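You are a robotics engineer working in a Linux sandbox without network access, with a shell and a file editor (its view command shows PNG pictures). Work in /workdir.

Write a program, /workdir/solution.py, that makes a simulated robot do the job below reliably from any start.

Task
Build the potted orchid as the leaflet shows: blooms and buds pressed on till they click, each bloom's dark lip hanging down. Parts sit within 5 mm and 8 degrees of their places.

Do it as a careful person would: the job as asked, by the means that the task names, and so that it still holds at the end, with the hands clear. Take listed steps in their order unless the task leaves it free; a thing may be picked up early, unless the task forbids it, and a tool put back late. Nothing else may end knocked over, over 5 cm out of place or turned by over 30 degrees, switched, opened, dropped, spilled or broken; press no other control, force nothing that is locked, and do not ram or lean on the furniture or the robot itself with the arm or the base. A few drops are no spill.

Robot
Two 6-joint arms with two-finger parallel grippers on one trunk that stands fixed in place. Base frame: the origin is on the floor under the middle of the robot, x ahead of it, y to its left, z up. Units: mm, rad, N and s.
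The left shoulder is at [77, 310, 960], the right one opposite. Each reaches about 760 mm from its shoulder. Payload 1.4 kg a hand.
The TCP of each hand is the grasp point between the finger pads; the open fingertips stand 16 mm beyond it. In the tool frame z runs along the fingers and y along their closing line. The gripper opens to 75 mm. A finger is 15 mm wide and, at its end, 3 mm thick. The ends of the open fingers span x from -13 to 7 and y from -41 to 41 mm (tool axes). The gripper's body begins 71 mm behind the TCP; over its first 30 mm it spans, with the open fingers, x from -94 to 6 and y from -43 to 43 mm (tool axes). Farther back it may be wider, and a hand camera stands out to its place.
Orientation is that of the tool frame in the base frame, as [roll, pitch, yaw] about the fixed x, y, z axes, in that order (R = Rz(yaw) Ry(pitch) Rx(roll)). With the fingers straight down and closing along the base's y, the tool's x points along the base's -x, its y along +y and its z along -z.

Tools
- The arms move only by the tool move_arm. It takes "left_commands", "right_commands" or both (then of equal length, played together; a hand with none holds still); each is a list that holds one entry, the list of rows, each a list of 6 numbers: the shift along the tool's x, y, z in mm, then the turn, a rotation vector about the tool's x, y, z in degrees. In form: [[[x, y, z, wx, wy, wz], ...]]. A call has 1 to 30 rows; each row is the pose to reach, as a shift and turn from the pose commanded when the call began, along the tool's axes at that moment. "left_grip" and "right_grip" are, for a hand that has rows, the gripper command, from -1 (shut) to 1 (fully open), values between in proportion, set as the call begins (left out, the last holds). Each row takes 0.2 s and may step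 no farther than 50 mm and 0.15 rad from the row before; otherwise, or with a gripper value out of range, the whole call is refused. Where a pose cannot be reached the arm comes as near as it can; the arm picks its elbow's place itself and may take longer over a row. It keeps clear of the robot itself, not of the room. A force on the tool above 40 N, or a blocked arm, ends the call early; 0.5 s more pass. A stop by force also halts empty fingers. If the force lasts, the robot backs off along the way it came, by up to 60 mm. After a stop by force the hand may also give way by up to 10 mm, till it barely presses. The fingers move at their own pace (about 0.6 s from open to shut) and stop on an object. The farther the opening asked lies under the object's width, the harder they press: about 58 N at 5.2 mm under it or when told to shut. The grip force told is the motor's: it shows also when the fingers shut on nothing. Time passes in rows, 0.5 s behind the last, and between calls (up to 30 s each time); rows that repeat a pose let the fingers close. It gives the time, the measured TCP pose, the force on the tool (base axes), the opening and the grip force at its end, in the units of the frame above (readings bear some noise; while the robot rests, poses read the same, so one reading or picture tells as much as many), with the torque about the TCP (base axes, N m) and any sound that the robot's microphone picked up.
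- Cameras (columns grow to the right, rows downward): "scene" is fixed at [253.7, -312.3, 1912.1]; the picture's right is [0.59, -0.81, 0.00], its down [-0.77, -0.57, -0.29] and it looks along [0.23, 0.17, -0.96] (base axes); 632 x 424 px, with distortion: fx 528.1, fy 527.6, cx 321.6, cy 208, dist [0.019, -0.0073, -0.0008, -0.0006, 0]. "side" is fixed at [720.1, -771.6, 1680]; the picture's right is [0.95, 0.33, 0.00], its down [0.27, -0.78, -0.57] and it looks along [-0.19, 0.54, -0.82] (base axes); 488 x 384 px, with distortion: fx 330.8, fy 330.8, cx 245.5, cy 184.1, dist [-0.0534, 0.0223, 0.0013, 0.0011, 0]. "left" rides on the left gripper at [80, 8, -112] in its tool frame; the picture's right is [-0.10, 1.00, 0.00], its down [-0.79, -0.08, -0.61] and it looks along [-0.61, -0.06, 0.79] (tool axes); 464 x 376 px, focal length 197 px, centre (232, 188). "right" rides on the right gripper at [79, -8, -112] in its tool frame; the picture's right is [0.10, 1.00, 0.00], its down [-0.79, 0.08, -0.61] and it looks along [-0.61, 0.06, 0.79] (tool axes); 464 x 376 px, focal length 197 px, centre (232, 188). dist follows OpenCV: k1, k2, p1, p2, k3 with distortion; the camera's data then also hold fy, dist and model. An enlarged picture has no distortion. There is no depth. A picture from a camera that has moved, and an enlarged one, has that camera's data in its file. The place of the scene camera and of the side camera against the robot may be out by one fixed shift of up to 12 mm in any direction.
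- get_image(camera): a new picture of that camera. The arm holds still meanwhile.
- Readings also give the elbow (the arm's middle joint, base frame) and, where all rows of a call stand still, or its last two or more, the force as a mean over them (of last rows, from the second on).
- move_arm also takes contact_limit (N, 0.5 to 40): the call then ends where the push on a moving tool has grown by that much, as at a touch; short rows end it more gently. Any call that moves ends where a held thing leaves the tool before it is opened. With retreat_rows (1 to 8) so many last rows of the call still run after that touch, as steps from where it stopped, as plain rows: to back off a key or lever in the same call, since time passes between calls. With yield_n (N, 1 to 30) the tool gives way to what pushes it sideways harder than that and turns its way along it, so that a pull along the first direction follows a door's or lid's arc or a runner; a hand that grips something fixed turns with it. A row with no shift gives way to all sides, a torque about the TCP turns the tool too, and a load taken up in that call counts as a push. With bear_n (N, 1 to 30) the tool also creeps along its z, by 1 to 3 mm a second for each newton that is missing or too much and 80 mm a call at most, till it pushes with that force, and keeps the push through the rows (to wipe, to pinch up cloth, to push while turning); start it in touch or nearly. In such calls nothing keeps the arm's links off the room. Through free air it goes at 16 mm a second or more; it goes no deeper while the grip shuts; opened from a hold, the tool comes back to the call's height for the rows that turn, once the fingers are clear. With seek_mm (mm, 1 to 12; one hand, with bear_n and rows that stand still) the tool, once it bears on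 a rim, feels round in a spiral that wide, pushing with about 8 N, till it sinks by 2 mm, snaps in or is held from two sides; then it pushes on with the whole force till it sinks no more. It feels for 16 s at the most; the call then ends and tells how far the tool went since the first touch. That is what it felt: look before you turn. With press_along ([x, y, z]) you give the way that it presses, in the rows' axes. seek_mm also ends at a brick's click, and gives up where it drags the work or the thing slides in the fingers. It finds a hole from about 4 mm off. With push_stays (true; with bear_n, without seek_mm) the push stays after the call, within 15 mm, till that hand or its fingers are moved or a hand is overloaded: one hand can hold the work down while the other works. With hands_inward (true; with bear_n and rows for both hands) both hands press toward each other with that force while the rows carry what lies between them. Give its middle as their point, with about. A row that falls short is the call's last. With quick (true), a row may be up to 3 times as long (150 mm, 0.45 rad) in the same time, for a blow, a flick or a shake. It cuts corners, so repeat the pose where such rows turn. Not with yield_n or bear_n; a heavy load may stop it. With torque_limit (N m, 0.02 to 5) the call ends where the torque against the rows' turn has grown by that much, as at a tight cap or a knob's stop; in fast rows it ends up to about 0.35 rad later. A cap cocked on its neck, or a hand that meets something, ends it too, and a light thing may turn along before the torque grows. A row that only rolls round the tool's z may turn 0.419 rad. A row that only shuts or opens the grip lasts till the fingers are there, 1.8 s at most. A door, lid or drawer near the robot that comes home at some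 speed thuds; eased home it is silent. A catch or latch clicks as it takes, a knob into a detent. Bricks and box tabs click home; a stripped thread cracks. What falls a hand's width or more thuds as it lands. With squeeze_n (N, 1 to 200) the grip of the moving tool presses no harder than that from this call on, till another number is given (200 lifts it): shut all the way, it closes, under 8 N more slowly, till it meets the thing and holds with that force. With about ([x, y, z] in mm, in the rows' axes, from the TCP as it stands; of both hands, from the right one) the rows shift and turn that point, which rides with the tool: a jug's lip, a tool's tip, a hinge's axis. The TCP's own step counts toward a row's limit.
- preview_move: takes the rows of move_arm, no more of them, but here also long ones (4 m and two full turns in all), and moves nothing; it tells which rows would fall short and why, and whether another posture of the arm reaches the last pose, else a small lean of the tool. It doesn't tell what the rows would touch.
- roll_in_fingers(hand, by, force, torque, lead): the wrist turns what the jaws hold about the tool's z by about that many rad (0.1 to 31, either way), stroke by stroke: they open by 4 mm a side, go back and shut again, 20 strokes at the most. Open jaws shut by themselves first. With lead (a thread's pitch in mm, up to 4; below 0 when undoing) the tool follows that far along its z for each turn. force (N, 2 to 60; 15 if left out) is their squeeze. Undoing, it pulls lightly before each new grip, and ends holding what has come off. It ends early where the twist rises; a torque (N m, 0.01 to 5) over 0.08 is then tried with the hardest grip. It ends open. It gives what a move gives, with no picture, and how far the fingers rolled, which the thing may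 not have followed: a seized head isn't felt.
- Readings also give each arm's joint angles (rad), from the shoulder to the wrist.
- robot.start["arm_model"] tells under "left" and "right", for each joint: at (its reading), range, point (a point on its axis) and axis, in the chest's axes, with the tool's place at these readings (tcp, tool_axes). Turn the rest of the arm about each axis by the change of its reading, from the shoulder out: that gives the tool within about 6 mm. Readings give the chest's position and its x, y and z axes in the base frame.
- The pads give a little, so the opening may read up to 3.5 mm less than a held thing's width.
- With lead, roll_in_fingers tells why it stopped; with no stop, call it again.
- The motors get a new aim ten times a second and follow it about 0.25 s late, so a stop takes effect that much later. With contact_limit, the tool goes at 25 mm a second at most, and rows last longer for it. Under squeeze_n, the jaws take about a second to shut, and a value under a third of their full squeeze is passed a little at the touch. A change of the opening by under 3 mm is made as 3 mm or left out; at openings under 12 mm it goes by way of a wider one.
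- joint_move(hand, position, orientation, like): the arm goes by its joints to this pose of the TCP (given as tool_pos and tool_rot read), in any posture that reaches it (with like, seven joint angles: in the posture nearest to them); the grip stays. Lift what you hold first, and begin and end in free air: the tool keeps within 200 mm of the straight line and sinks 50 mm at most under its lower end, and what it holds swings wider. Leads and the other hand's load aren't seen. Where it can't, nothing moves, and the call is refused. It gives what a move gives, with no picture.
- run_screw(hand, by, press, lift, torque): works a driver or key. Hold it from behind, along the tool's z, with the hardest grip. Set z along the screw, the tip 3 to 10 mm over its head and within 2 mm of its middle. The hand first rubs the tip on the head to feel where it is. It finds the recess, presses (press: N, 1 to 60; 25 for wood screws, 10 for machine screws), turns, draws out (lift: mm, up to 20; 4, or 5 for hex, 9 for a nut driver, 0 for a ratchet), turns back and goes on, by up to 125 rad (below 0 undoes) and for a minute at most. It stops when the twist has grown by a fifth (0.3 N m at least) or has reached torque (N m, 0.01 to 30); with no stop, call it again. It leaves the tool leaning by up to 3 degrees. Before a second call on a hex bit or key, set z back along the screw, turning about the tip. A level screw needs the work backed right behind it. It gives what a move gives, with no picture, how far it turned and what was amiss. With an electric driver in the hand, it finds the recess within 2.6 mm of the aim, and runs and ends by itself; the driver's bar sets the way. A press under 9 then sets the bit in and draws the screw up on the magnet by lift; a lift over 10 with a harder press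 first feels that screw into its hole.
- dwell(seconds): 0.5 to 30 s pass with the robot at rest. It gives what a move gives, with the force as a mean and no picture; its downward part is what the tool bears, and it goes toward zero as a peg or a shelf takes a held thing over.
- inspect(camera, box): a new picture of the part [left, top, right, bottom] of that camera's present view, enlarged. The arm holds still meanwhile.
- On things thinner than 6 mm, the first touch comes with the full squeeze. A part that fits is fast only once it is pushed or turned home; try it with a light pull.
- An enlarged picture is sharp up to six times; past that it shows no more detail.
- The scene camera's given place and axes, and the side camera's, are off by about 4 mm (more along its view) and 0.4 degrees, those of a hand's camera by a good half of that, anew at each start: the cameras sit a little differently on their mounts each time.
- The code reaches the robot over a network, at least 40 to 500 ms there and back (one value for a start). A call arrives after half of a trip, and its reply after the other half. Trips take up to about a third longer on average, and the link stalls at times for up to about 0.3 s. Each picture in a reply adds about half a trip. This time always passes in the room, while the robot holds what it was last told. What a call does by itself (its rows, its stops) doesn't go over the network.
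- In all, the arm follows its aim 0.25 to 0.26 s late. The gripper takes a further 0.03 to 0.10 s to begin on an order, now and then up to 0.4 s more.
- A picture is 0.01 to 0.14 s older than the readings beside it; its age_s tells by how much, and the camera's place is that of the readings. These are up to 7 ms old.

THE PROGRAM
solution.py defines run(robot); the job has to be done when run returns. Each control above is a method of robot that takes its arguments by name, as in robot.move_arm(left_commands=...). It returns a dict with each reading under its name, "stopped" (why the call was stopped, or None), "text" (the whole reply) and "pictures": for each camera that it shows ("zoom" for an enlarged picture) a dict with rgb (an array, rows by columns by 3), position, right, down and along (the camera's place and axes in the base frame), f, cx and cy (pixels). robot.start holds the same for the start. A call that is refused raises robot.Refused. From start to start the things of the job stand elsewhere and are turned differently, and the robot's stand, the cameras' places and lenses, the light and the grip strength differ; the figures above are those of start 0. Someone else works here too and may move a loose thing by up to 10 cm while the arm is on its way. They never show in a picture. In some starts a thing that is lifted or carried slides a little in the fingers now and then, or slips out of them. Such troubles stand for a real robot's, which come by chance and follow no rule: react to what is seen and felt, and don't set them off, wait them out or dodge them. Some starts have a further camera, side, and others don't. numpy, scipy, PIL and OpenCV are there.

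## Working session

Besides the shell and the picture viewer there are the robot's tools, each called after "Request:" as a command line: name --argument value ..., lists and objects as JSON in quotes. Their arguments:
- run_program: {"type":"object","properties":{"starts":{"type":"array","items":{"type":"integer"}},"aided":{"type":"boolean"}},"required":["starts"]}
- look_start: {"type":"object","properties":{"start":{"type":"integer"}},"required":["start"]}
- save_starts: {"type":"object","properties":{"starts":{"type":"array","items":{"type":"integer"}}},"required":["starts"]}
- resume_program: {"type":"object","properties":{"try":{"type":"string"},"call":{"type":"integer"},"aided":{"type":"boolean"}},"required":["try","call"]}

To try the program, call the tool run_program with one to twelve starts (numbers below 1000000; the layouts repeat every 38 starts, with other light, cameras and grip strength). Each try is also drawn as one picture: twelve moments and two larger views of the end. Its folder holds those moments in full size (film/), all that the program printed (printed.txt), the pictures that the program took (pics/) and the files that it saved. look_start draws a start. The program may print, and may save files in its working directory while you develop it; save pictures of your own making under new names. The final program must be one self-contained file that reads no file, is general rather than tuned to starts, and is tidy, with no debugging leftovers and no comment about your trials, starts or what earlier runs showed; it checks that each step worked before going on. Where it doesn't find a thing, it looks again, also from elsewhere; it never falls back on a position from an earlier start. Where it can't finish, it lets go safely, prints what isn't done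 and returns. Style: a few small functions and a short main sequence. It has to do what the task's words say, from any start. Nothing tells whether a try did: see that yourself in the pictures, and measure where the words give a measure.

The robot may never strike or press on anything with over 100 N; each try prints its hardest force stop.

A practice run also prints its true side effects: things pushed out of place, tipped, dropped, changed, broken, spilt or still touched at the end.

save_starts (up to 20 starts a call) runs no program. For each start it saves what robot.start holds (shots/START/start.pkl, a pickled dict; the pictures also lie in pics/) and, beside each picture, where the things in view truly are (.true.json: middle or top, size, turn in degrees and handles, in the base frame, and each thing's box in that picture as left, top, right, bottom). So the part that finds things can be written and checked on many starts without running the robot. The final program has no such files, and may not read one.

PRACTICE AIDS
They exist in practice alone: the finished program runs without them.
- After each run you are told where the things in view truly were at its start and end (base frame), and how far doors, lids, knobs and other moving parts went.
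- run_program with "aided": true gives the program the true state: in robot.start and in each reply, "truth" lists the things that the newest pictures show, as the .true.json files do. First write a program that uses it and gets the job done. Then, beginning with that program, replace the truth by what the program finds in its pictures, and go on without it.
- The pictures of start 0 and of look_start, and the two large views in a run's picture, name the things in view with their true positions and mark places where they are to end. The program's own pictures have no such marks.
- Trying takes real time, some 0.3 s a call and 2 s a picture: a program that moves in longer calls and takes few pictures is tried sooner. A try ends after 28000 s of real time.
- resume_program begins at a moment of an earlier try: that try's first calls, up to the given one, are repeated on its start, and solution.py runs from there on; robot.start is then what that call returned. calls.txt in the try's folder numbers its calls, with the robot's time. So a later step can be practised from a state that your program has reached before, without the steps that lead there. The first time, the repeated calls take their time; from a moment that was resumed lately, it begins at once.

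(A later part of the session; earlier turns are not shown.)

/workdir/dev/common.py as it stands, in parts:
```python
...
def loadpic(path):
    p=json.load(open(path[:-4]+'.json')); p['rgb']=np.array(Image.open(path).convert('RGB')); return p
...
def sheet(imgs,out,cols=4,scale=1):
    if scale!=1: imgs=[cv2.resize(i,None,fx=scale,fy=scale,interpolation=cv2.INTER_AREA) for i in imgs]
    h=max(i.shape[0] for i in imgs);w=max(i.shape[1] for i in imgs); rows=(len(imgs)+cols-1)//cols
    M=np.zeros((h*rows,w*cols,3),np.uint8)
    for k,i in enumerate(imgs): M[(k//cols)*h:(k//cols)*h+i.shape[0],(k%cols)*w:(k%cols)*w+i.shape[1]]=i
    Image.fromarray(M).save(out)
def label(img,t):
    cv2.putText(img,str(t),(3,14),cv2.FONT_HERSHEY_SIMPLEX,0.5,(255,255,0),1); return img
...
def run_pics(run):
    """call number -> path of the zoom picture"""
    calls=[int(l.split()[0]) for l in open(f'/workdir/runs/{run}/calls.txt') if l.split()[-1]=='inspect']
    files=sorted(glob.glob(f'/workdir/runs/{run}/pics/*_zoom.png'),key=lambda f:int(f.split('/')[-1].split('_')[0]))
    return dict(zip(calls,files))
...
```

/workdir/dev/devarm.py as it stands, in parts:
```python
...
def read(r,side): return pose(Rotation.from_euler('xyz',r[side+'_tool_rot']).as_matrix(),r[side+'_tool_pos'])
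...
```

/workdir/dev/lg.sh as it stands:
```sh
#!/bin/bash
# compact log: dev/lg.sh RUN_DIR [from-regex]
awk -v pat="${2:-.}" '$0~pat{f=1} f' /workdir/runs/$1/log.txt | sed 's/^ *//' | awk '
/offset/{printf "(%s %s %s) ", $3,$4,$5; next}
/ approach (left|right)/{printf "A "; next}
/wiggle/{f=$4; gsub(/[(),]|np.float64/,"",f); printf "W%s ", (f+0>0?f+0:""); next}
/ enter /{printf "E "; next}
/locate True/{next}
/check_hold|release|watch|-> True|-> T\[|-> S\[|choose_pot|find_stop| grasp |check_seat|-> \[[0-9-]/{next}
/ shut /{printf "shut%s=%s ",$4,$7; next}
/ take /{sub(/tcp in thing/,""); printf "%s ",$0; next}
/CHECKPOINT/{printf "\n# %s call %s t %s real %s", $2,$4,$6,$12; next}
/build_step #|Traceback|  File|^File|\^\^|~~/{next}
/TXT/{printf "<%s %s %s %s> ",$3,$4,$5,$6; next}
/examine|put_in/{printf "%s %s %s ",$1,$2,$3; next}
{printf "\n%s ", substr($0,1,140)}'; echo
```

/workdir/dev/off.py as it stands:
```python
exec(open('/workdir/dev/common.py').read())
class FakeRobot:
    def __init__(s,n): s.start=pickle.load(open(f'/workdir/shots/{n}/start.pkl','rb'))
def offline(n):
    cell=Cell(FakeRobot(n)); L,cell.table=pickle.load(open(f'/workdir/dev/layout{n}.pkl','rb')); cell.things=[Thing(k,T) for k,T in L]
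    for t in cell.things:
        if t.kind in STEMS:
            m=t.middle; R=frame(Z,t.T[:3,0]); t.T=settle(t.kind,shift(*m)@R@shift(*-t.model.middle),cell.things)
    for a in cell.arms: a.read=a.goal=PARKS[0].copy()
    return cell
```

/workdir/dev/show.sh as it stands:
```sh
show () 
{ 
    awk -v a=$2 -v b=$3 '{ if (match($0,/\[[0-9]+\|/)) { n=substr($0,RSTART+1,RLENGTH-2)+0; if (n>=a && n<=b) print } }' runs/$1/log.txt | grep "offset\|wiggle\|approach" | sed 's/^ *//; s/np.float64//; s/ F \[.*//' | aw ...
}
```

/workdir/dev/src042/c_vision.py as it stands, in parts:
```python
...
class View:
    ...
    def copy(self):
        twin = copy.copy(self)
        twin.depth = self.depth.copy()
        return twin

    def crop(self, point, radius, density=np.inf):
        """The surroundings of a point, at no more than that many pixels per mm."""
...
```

```bash
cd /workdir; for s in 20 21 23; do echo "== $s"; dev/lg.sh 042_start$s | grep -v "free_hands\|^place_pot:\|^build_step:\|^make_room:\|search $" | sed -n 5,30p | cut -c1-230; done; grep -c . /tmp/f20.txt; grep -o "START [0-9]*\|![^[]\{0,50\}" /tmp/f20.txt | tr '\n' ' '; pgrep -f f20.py
```

```text
== 20
# c_place_pot call 61 t 159 real 147
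[61|158] place_pot 
[61|158] move_aside long leaf@[469 -84 767] S[ 542. -336.  740.] [61|158] examine right A E shut35=12.9 [72|209] take right long leaf  [-9.7 -0.5 43.7] z [ 0.67  0.   -0.74] y [-0.  1.  0.] tilt 39 
[74|211] lay_down right T[ 542. -336.  740.] E 
[80|224] TROUBLE a place is beyond the right arm's reach 
[91|233] place_pot 
[91|233] move_aside bud@[596 -91 747] S[434. 223. 753.] [91|233] examine right 
[95|275] move_aside bud@[595 -93 748] S[ 433. -239.  753.] [95|275] examine right A E shut25=14.4 [107|309] take right bud  [ 8.9 -0.1 21.6] z [-0.74  0.   -0.67] y [0. 1. 0.] tilt 31 
[109|311] lay_down right T[ 433. -239.  753.] E 
[115|323] drag_pot 
[115|323] TROUBLE no hand can move the pot 
[125|329] place_pot 
[125|329] drag_pot 
[125|329] TROUBLE no hand can move the pot 
[134|329] place_pot 
[134|329] drag_pot 
[134|329] TROUBLE no hand can move the pot 
[143|329] place_pot 
[143|329] drag_pot 
[143|329] TROUBLE no hand can move the pot 
[152|329] place_pot 
[152|329] drag_pot 
[152|329] TROUBLE no hand can move the pot 
[161|329] place_pot 
[161|329] drag_pot 
[161|329] TROUBLE no hand can move the pot 
== 21
# c_place_pot call 61 t 155 real 139
[61|154] place_pot 
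[61|154] move_aside long leaf@[519 -40 768] S[ 555. -404.  740.] [61|154] examine right A E shut35=12.9 [71|205] take right long leaf  [-10.6   0.   35.6] z [ 0.98  0.   -0.22] y [-0.    1.   -0.01] tilt 74 
[73|207] lay_down right T[ 555. -404.  740.] E 
[79|222] move_aside bloom@[669 -91 750] S[480. -54. 768.] [79|222] examine right A E shut20=42.6 [89|251] take right bloom  [ 3.7  0.9 20.5] z [-0.73 -0.12 -0.67] y [ 0.17 -0.99 -0.  ] tilt 48 
[91|254] lay_down right T[480. -54. 768.] E 
[96|264] drag_pot 
[96|264] TROUBLE no hand can move the pot 
[107|272] place_pot 
[107|272] drag_pot 
[107|272] TROUBLE no hand can move the pot 
[116|272] place_pot 
[116|272] drag_pot 
[116|272] TROUBLE no hand can move the pot 
[125|272] place_pot 
[125|272] drag_pot 
[125|272] TROUBLE no hand can move the pot 
[134|272] place_pot 
[134|272] drag_pot 
[134|272] TROUBLE no hand can move the pot 
[143|272] place_pot 
[143|272] drag_pot 
[143|272] TROUBLE no hand can move the pot 
[152|272] place_pot 
[152|272] drag_pot 
[152|272] TROUBLE no hand can move the pot 
== 23
# c_place_pot call 61 t 167 real 150
[61|167] place_pot 
[61|167] move_aside long leaf@[375 -91 760] S[ 474. -285.  740.] [61|167] examine right A E shut35=38.6 [73|222] take right long leaf  [49.   1.8 61.1] z [ 0.67  0.01 -0.74] y [-0.    1.    0.01] tilt 39 
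[75|225] lay_down right T[ 474. -285.  740.] E 
[80|236] drag_pot A A E shut40=49.9 
# c_make_room call 104 t 272 real 359
[104|272] make_room 
# c_build_step00 call 104 t 272 real 405[104|272] examine right A E shut35=13.1 [114|313] take right long leaf  [-7.8 -0.7 35.1] z [ 0.91  0.   -0.4 ] y [0.   1.   0.01] tilt 47 [117|321] put_in right (2.6 38.9 1.0deg) A (1.7 27.4
# c_build_step01 call 142 t 359 real 489
[142|358] move_aside long leaf@[384  44 760] S[ 597. -241.  740.] [142|358] examine right A E shut35=13.3 [153|394] take right long leaf  [-2.1  1.5 39.6] z [ 0.2   0.01 -0.98] y [ 0.   -1.   -0.01] tilt 9 
[155|396] lay_down right T[ 597. -241.  740.] E [163|417] examine right 
[167|426] locate False long leaf 0.23 [-0.  0.  0.  0.  0.  0.] 
[167|426] find_stray long leaf [] A E shut35=20.8 
[176|446] TROUBLE the fingers missed a long leaf 
[178|454] search [198|469] examine right 
[202|480] locate False long leaf 0.10 [-0.  0. -0.  0.  0.  0.] 
[202|480] find_stray long leaf [] A E shut35=13.2 [210|499] take right long leaf  [-2.2  0.  40.9] z [-0.5  -0.   -0.86] y [ 0. -1.  0.] tilt 13 [213|508] put_in right (1.3 41.9 1.4deg) A (0.7 27.0 0.2deg) W (0.7 21.1 0.2deg) W4 (
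[342|680] TROUBLE the long leaf doesn't go in 
[345|688] find_spare_place right 
[345|688] lay_down right T[ 577. -524.  740.] E 
[353|715] search [373|730] examine right A E shut35=13.2 [384|752] take right long leaf  [-3.1  2.7 36.1] z [-0.    0.01 -1.  ] y [-0.   -1.   -0.01] tilt 19 [387|759] put_in right (3.0 39.6 0.8deg) A (0.4 28.2 0.4deg) W (1.4 23.3
[480|912] TROUBLE the long leaf doesn't go in 
[482|918] find_spare_place right 
[482|918] lay_down right T[ 514. -254.  740.] <stopped in row 12> 
[486|935] TROUBLE the right arm fell short: stopped in row 12 (right hand): the held thing left the tool; the commanded pose is now the meas 
[486|935] TROUBLE a hand finds no way to lay down what it holds 
18
START 2 START 3 START 4 !! no grasp takes a long leaf to its place  2:l0.3  START 5 START 7 START 8 START 9 START 10 START 11 START 12 START 13 START 15 !! no grasp takes a long leaf to its place  2:r0.4  START 16 START 17 START 18 START 19 START 1 !! nohold |  0:r0.9 1:r1.6 2:r0.3 3:r1.1 4:l2.5{a79 START 6 
```

View /workdir/runs/042_start23/film.png

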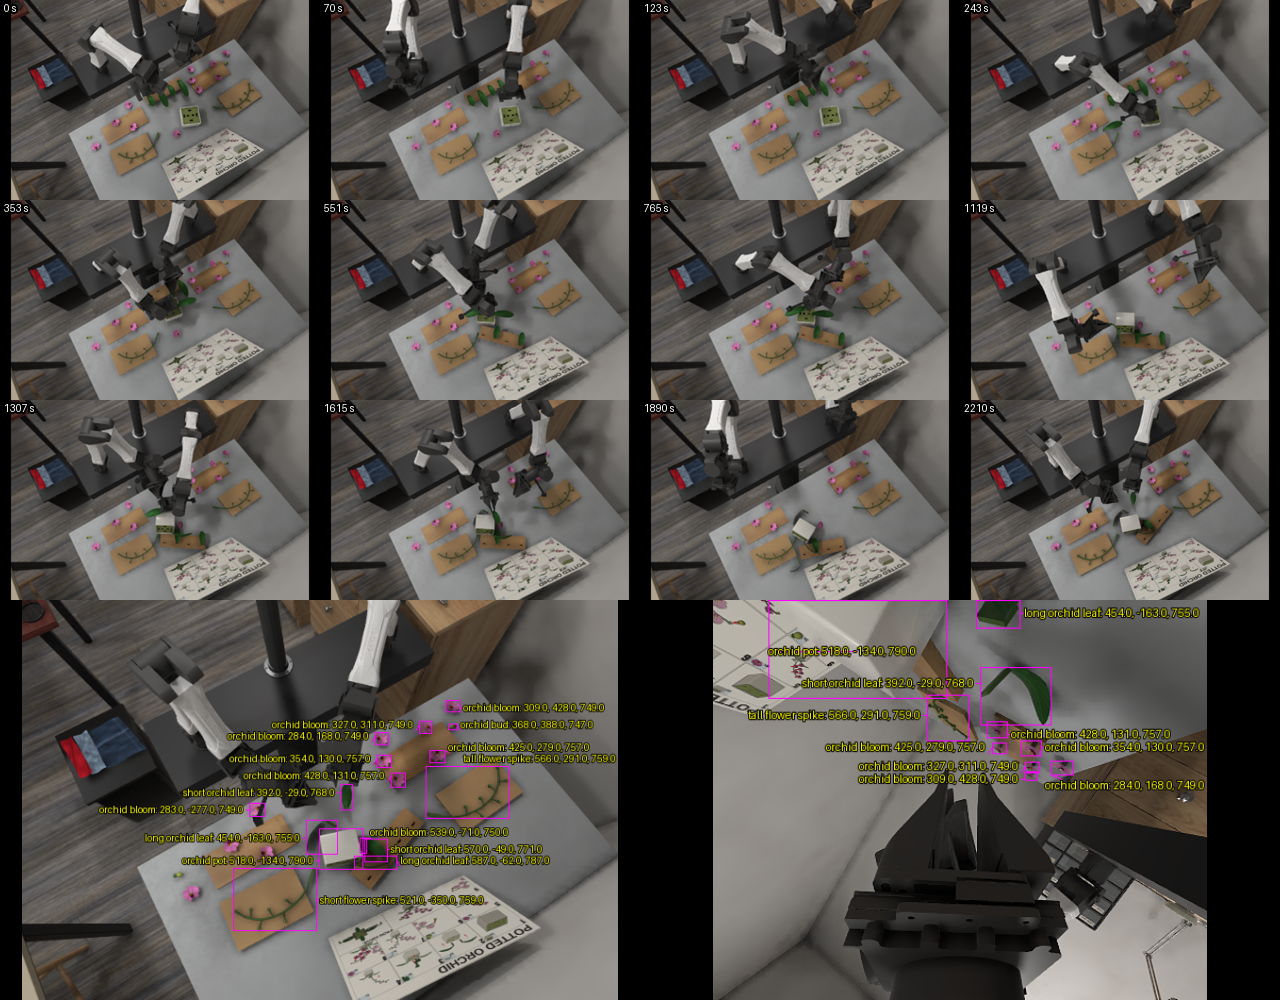

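```bash
cd /workdir; . dev/show.sh; show 042_start23 213 342 | cut -c1-900; awk '{ if (match($0,/\[[0-9]+\|/)) { n=substr($0,RSTART+1,RLENGTH-2)+0; if (n>=59 && n<=104) print } }' runs/042_start23/log.txt | sed 's/^ *//' | cut -c1-130 | grep "locate\|->"; dev/lg.sh 042_start22 | grep -B1 TROUBLE | cut -c1-200
```

```text
-1.,-0.7,41.9; A -0.6,0.3,27.; W(0,) -0.3,-0.6,21.1; W(4.0,) -1.7,-1.5,22.2; W(8.0,) -0.1,-0.1,22.2; 0.2,-1.6,32.5; A -0.6,-0.2,28.9; W(0,) -0.6,-0.6,20.9; W(4.0,) -1.9,-1.1,21.9; W(8.0,) -1.4,-0.6,22.; -0.6,-2.1,32.5; A 0.8,-0.4,27.1; W(0,) -0.2,-1.3,21.; W(4.0,) -0.7,-1.2,22.; W(8.0,) -0.,-0.2,22.; 0.9,-2.9,32.; A -0.5,0.6,26.8; W(0,) -2.,0.2,21.; W(4.0,) -3.1,-0.1,21.8; W(8.0,) -1.7,0.9,21.9; -0.2,-0.8,31.6; A 0.1,-2.8,28.2; W(0,) -0.7,-1.8,21.1; W(4.0,) -1.9,-2.5,21.8; W(8.0,) 0.2,-1.3,21.4; 0.4,-2.,30.7; A 0.3,1.1,26.6; W(0,) -0.,1.9,20.8; W(4.0,) -0.8,1.5,21.8; W(8.0,) 0.7,2.7,21.6; 0.9,2.8,32.7; A -1.3,-0.5,27.4; W(0,) -2.3,-1.5,21.1; W(4.0,) -3.1,-1.7,21.6; W(8.0,) -3.6,-1.8,22.; -3.1,-2.3,31.6; 
[61|167] -> T[462. -85. 740.] cpu 49.8
[61|167] -> [1.2,S[ 474. -285.  740.]] cpu 3.9
[65|207] locate True long leaf 0.90 [ 2.9 -0.5  2.4  0.3 -6.7 -1.4]
[75|225] locate True long leaf 0.82 [-1.7 -0.8 -1.2 -0.9  4.5  1.1]
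[77|230] locate True long leaf 0.82 [ 0.5 -0.1  0.4 -0.1 -0.9 -0.2]
[83|241] locate True pot 0.95 [ 0.2  0.5 -1.6  0.   0.   0.2]
[87|247] locate True pot 0.87 [-1.   0.7 -0.7 -0.   0.   0. ]
[96|262] locate True pot 0.77 [ 0.5  0.3 -0.5 -0.  -0.   0.1]
[98|264] locate True pot 0.62 [ 1.   0.6 -0.  -0.  -0.  -0.1]
[100|266] locate True pot 0.66 [-0.5 -0.   0.3 -0.  -0.   0.5]
[104|272] locate True pot 0.92 [ 0.1 -2.8 -1.3  0.   0.1 -1.4]
[315|712] locate False pot 0.92 [-0.1  0.   0.1  0.   0.  -0. ] short leaf 0.34 [ 0. -0.  0.  0.  0. -0.] (0.2 6.5 0.6deg) 
[316|716] TROUBLE the short leaf isn't seen at its seat 
--
[346|775] find_meeting right S[456. -81. 795.] 
[346|775] TROUBLE the hands can't pass a short leaf on 
--
# c_build_step04 call 476 t 1016 real 1251[476|1015] examine left A E 
[488|1037] TROUBLE the fingers missed a tall spike 
--
[490|1049] search [499|1049] examine left A E shut45=8.3 [510|1075] take left tall spike  [-42.8 117.9  12.9] z [ 0.72 -0.19 -0.67] y [0.26 0.97 0.01] tilt 48 [513|1084] put_in left (0.3 53.0 0.8deg) 
[587|1192] TROUBLE a place is beyond the left arm's reach 
```

```bash
cd /workdir; ls runs/042_start23/film runs/042_start23/f01[0-6]*.jpg | xargs -n1 basename | tr '\n' ' '; awk '{ if (match($0,/\[[0-9]+(\||\])/)) { n=substr($0,RSTART+1,RLENGTH-2)+0; if (n>=104 && n<=163) print } }' runs/042_start23/log.txt | sed 's/^ *//' | cut -c1-140 | grep -v "offset\|watch\|-> T"; python - <<'EOF'
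from PIL import Image; import glob
f=sorted(glob.glob('/workdir/runs/042_start23/film/*'))
ims=[Image.open(x).convert('RGB') for x in f[3:6]]; w,h=ims[0].size
M=Image.new('RGB',(1350,450))
for i,m in enumerate(ims): M.paste(m.crop((int(w*.25),int(h*.2),int(w*.25)+int(h*.65),int(h*.85))).resize((450,450)),(450*i,0))
M.save('/tmp/m.png')
EOF
```

```text
f0100.jpg f0104.jpg f0108.jpg f0116.jpg f0121.jpg f0126.jpg f0129.jpg f0133.jpg f0137.jpg f0142.jpg f0147.jpg f0155.jpg f0158.jpg f0167.jpg film: 00_0s.png 01_70s.png 02_123s.png 03_243s.png 04_353s.png 05_551s.png 06_765s.png 07_1119s.png 08_1307s.png 09_1615s.png 10_1890s.png 11_2210s.png [104|272] locate True pot 0.92 [ 0.1 -2.8 -1.3  0.   0.1 -1.4]
[104|272] make_room
[104|272] build_step #0 long leaf
[104|272] examine right long leaf@[ 483 -224  751] T[ 474. -282.  777.]
[108|303] locate True long leaf 0.76 [-2.6  1.4 -1.4  0.7  0.9 -0.3]
[108|303] grasp right long leaf@[ 482 -227  750] 663
[111|308] approach right  miss [ 0.6  0.6 -0.3] 0.3deg F [-0.4, -1.0, 3.7]
[112|310] enter right  miss [ 0.3 -0.5  0.8] 0.3deg F [0.3, -2.1, 3.4]
[114|313] shut right 35 N width 13.1
[114|313] take right long leaf tcp in thing [-7.8 -0.7 35.1] z [ 0.91  0.   -0.4 ] y [0.   1.   0.01] tilt 47
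[115|316] check_hold right
[116|316] locate True long leaf 0.75 [ 0.8  0.1 -2.6 -0.  -1.  -0.5]
[117|321] put_in right #0 long leaf
[121|329] locate True pot 0.92 [ 0.1 -0.9 -1.6  0.   0.  -0.1] long leaf 0.74 [-0.   0.1  0.   0.3  0.1  0.3]
[124|336] approach right  miss [ 1.4  0.1 -0.5] 0.2deg F [1.1, -1.2, 4.1]
[126|336] locate True pot 0.87 [-0.5 -0.6 -0.9 -0.  -0.   0.2] long leaf 0.63 [-0.5 -0.1  0.  -0.2  0.4  0.1]
[127|341] wiggle right (0,) miss [0.8 0.9 2.2] 0.2deg F [0.7, -2.0, 4.5]
[129|341] locate True pot 0.94 [ 0.2 -0.7 -0.2  0.  -0.  -0.1] long leaf 0.62 [-0.4 -0.  -0.2  0.1 -0.4 -0. ]
[131|347] wiggle right (4.0,) miss [-0.1  1.8 -6.2] 1.4deg F [1.3, 0.7, -0.7]
[133|347] locate True pot 0.89 [ 0.3  0.3  0.9  0.  -0.  -0. ] long leaf 0.70 [-1.1 -0.3  1.  -0.   0.6  0.3]
[135|354] wiggle right (2.0,) miss [ 1.3 -0.4  3.3] 0.5deg F [0.6, -0.6, -0.6]
[137|354] locate True pot 0.88 [ 0.5 -0.9  0.6 -0.  -0.  -0.1] long leaf 0.77 [ 0.8 -0.1  0.9 -0.1  0.   1.5]
[138|355] release right pot@[462 -92 778]
[140|358] check_seat [right,left] #0 long leaf
[142|358] locate True pot 0.92 [-0.2 -0.6 -0.4 -0.   0.  -0.1] long leaf 0.56 [-0.6  0.2 -1.5  0.7  1.9 -0.4]
[142|358] -> [-0.3,2.2] cpu 0.3
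[142|358] build_step #1 long leaf
[142|358] find_stopover long leaf@[384  44 760] S[ 455. -126.  792.]
[142|358] -> [2.3,S[ 597. -241.  740.]] cpu 3.2
[142|358] move_aside long leaf@[384  44 760] S[ 597. -241.  740.]
[142|358] examine right long leaf@[384  44 760] T[384.  44. 795.]
[147|380] locate True long leaf 0.94 [ 0.8  1.5  2.9  0.7 -6.1 -2.6]
[147|380] grasp right long leaf@[383  43 769] 146
[150|390] approach right  miss [-1.2 -0.4  0.5] 0.3deg F [-1.4, -0.4, 2.8]
[151|392] enter right  miss [1.  1.5 0.9] 0.6deg F [-1.1, 0.8, 4.1]
[153|394] shut right 35 N width 13.3
[153|394] take right long leaf tcp in thing [-2.1  1.5 39.6] z [ 0.2   0.01 -0.98] y [ 0.   -1.   -0.01] tilt 9
[154|396] check_hold right
[155|396] locate True long leaf 0.93 [-0.5 -0.2  0.6 -0.4  0.3  0.1]
[155|396] lay_down right T[ 597. -241.  740.]
[157|409] check_hold right
[158|409] locate True long leaf 0.89 [ 11.6   0.1   1.4   0.1 -16.1   0.9]
[161|414] enter right  miss [-18.5  13.9  18.9] 5.6deg F [-2.3, 0.1, 13.6]
[161|414] release right
[163|417] examine right long leaf@[ 540 -176  773] T[ 572. -218.  799.]
```

View /tmp/m.png

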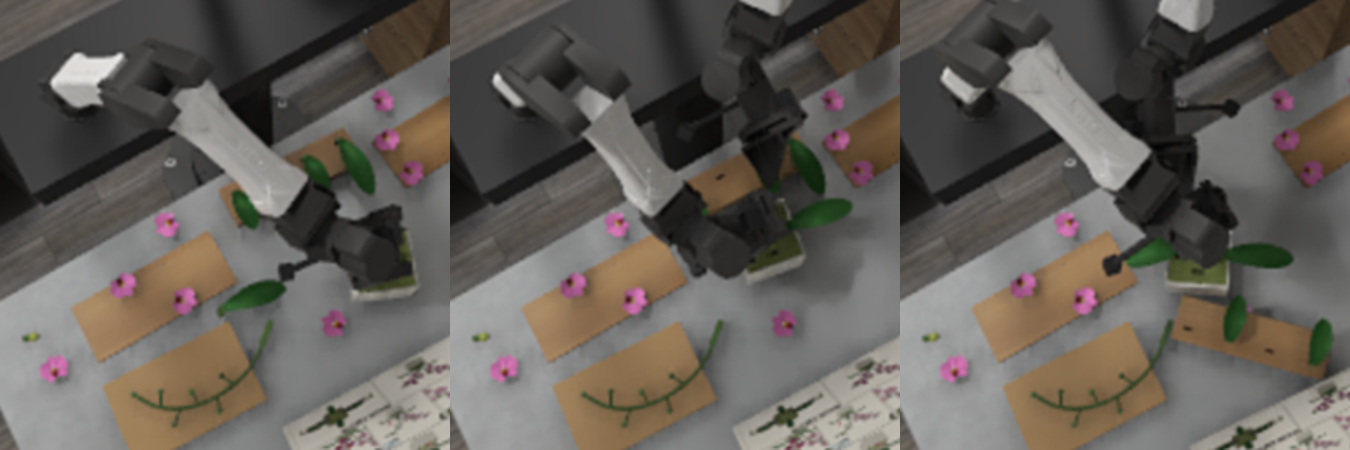

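```bash
cd /workdir; python - <<'EOF'
exec(open('/workdir/dev/common.py').read())
ims=[]
for run,calls in ('042_start23',(75,155,158)),('042_start20',(74,)),('042_start21',(73,)),('041_start1',(71,)):
    p=run_pics(run)
    for c in calls: ims.append(label(loadpic(p[c])['rgb'].copy(),f'{run[4:]} {c}'))
sheet([cv2.resize(i,(300,243)) for i in ims],'/tmp/m.png',3)
EOF
grep "START 4 \|START 15 \|START 1 " /tmp/f20.txt | cut -c1-420; grep -n "^SOIL\|^RESTS\|^LAID\|^FIXTURES" -A2 dev/src/b_models.py | cut -c1-220; grep -n "^def bloom" -A22 dev/src/b_models.py; grep -n "^def settle" -A14 dev/src/*.py | cut -d- -f3-
```

```text
START 4 [593. 111.] [486. -85.] [bbl(519,-27) l0.6>496,470] [ssp(563,-218) r0.8>604,-307] [lle(636,-43) r0.0>664,-433] | [bbl(456,-173) r1.3>384,-11] |  0:r2.1 1:[lle(664,-433) r0.0>608,-397] [lle(608,-397) r0.0>663,-387] [lle(663,-387) r0.0>661,-438] [lle(661,-438) r0.0>605,-435] [lle(605,-435) r0.0>629,-394] !! no grasp takes a long leaf to its place  2:l0.3 3:[sle(399,86) l2.6>450,69] r1.6 4:l2.7{a98} 12:r0.7 time
START 15 [632.  76.] [512. -65.] [sle(441,-49) r2.6>558,-266] [lle(461,19) r0.3>620,-409] [bbl(643,-39) r2.2>442,241] | |  0:r0.3 1:[lle(620,-409) r0.3>651,-425] [lle(651,-425) r0.0>644,-438] [lle(644,-438) r0.1>605,-370] [lle(605,-370) r0.1>657,-424] [lle(657,-424) r0.0>658,-425] !! no grasp takes a long leaf to its place  2:r0.4 3:r1.1 4:l1.6 12:r2.8{a74} time 130
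START 1 [620.  76.] [524. -85.] [lle(472,-32) r1.1>547,-335] [sle(511,26) r0.9>464,-477] [sle(539,-103) r0.2>552,-442] | !! nohold |  0:r0.9 1:r1.6 2:r0.3 3:r1.1 4:l2.5{a79} 12:r2.6{a96} time 73
171:SOIL, RIM, COLLAR, PEG_TIP = 75.0, 79.0, 4.2, 13.0
172-STEMS = {"tall spike": stem_line(42.98, 277.25, [-1.851, 2.127, -2.308, 0.076]),
173-         "short spike": stem_line(42.51, 244.48, [1.804, -2.034, 2.244, -0.04])}
129:def bloom_model():
130-    """Origin at the mouth of the socket; z toward the face, the lip toward -y."""
131-    pairs = [(petal(13.99, 1.9, 22.49, 12.22, 0.21, 0, 13.51, 15.83, -2.32, 2.67, 0.18, -0.05), "petal"),
132-             (petal(-48.18, 0.11, 21.95, 7.52, 0.08, -0.26, 9.98, 13.42, 1.56, -0.9, 0.08, 0.05), "petal"),
133-             (petal(-41.79, 1.02, 6.99, 2.94, 0.13, 0.08, 14.03, 19.54, 0.18, -0.38, 0.34, 0.39), "lobe")]
134-    pieces = [(v * [side, 1, 1], colour) for v, colour in pairs for side in (1, -1)]
135-    pieces += [(petal(90, 0.82, 21.92, 7.45, 0.07, -0.26, 10.41, 14.0, 1.33, -0.81), "petal"),
136-               (petal(-90, 2.25, 13.91, 5.47, -0.05, -0.07, 14.81, 19.82, 1.49, -1.06), "lip"),
137-               (lathe([14.05, 14.6, 15.6, 16.7, 17.7, 18.3], [0.57, 1.56, 2.13, 2.13, 1.56, 0.57]) + 0.94 * Y, "column"),
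138-               (lathe([0, 10], [5, 5]), "hub"), (lathe([11.5, 14.5], [21, 21]), None)]
139-    return Model(pieces, ({"petal": ["lip", "lobe", "column"], "lip": ["lobe", "column"], "lobe": ["column"], "hub": ["petal"]},
140-                          dict.fromkeys(["lip", "lobe", "column", "hub"], ["petal"])))
141-
142-
143-def bud_model():
144-    """Origin at the mouth of the socket; z toward the tip."""
145-    heights = 10.3 + 16.7 * np.array([0, .08, .2, .35, .5, .65, .8, .92, 1])
146-    return Model([(lathe([0, 11.3], [5, 5]), "bud"), (lathe(heights, [5.19, 5, 7.32, 7.7, 7.55, 7, 5.11, 2.13, 0.1]), "bud")])
147-
148-
149-def leaflet_model():
150-    """An A3 board on a prop. Origin at the middle of its foot; it leans toward +x."""
151-    return Model([(np.r_[box([0, 200], [-210, 210], [0]), box([150], [-210, 210], [257])], None)])
dev/src/d_find.py:70:def settle(kind, T, things):
    """The pose lowered or raised until the thing rests on what is under it."""
    points = apply(T, MODELS[kind].vertices)
    if kind == "pot" or kind in FIXTURES:
        return shift(z=TABLE - T[2, 3]) @ T
    if "leaf" in kind and T[2, 2] > 0.975 and T[0, 0] > 0.9 and ground(things, T[None, :3, 3])[0] > TABLE + 14:
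        return shift(z=TABLE + 3 - T[2, 3]) @ T
    if "leaf" in kind:
        points = points[points[:, 2] < points[:, 2].min() + 4]
        return shift(z=ground(things, points).min() - points[:, 2].min()) @ T
    if "spike" in kind:
        return shift(z=ground(things, points).max() - points[:, 2].min()) @ T
    return shift(z=ground(things, T[None, :3, 3])[0] - points[:, 2].min()) @ T
```

View /tmp/m.png

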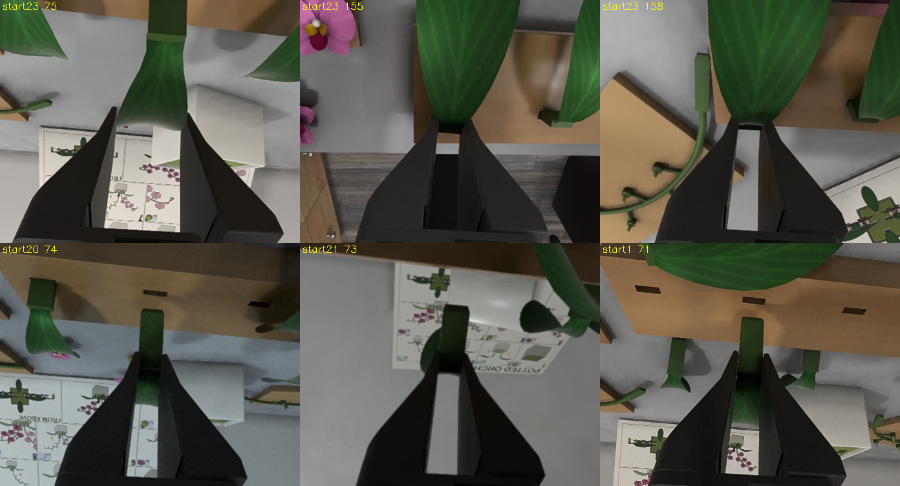

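```bash
cd /workdir; ls; wc -l dev/src/*; cat dev/build.sh
```

```text
__pycache__
dev
pics
runs
shots
solution.py
start0
   149 dev/src/a_geom.py
   184 dev/src/b_models.py
   316 dev/src/c_vision.py
   221 dev/src/d_find.py
   239 dev/src/e_arm.py
   148 dev/src/f_space.py
   249 dev/src/g_cell.py
   458 dev/src/h_plan.py
   226 dev/src/i_look.py
   418 dev/src/j_hand.py
    98 dev/src/k_main.py
  2706 total
#!/bin/bash
cd /workdir; cat dev/src/*.py > solution.py
if [ -n "$1" ]; then cat dev/debug.py >> solution.py; for f in "$@"; do cat dev/$f.py >> solution.py; done; fi
python -m py_compile solution.py
```

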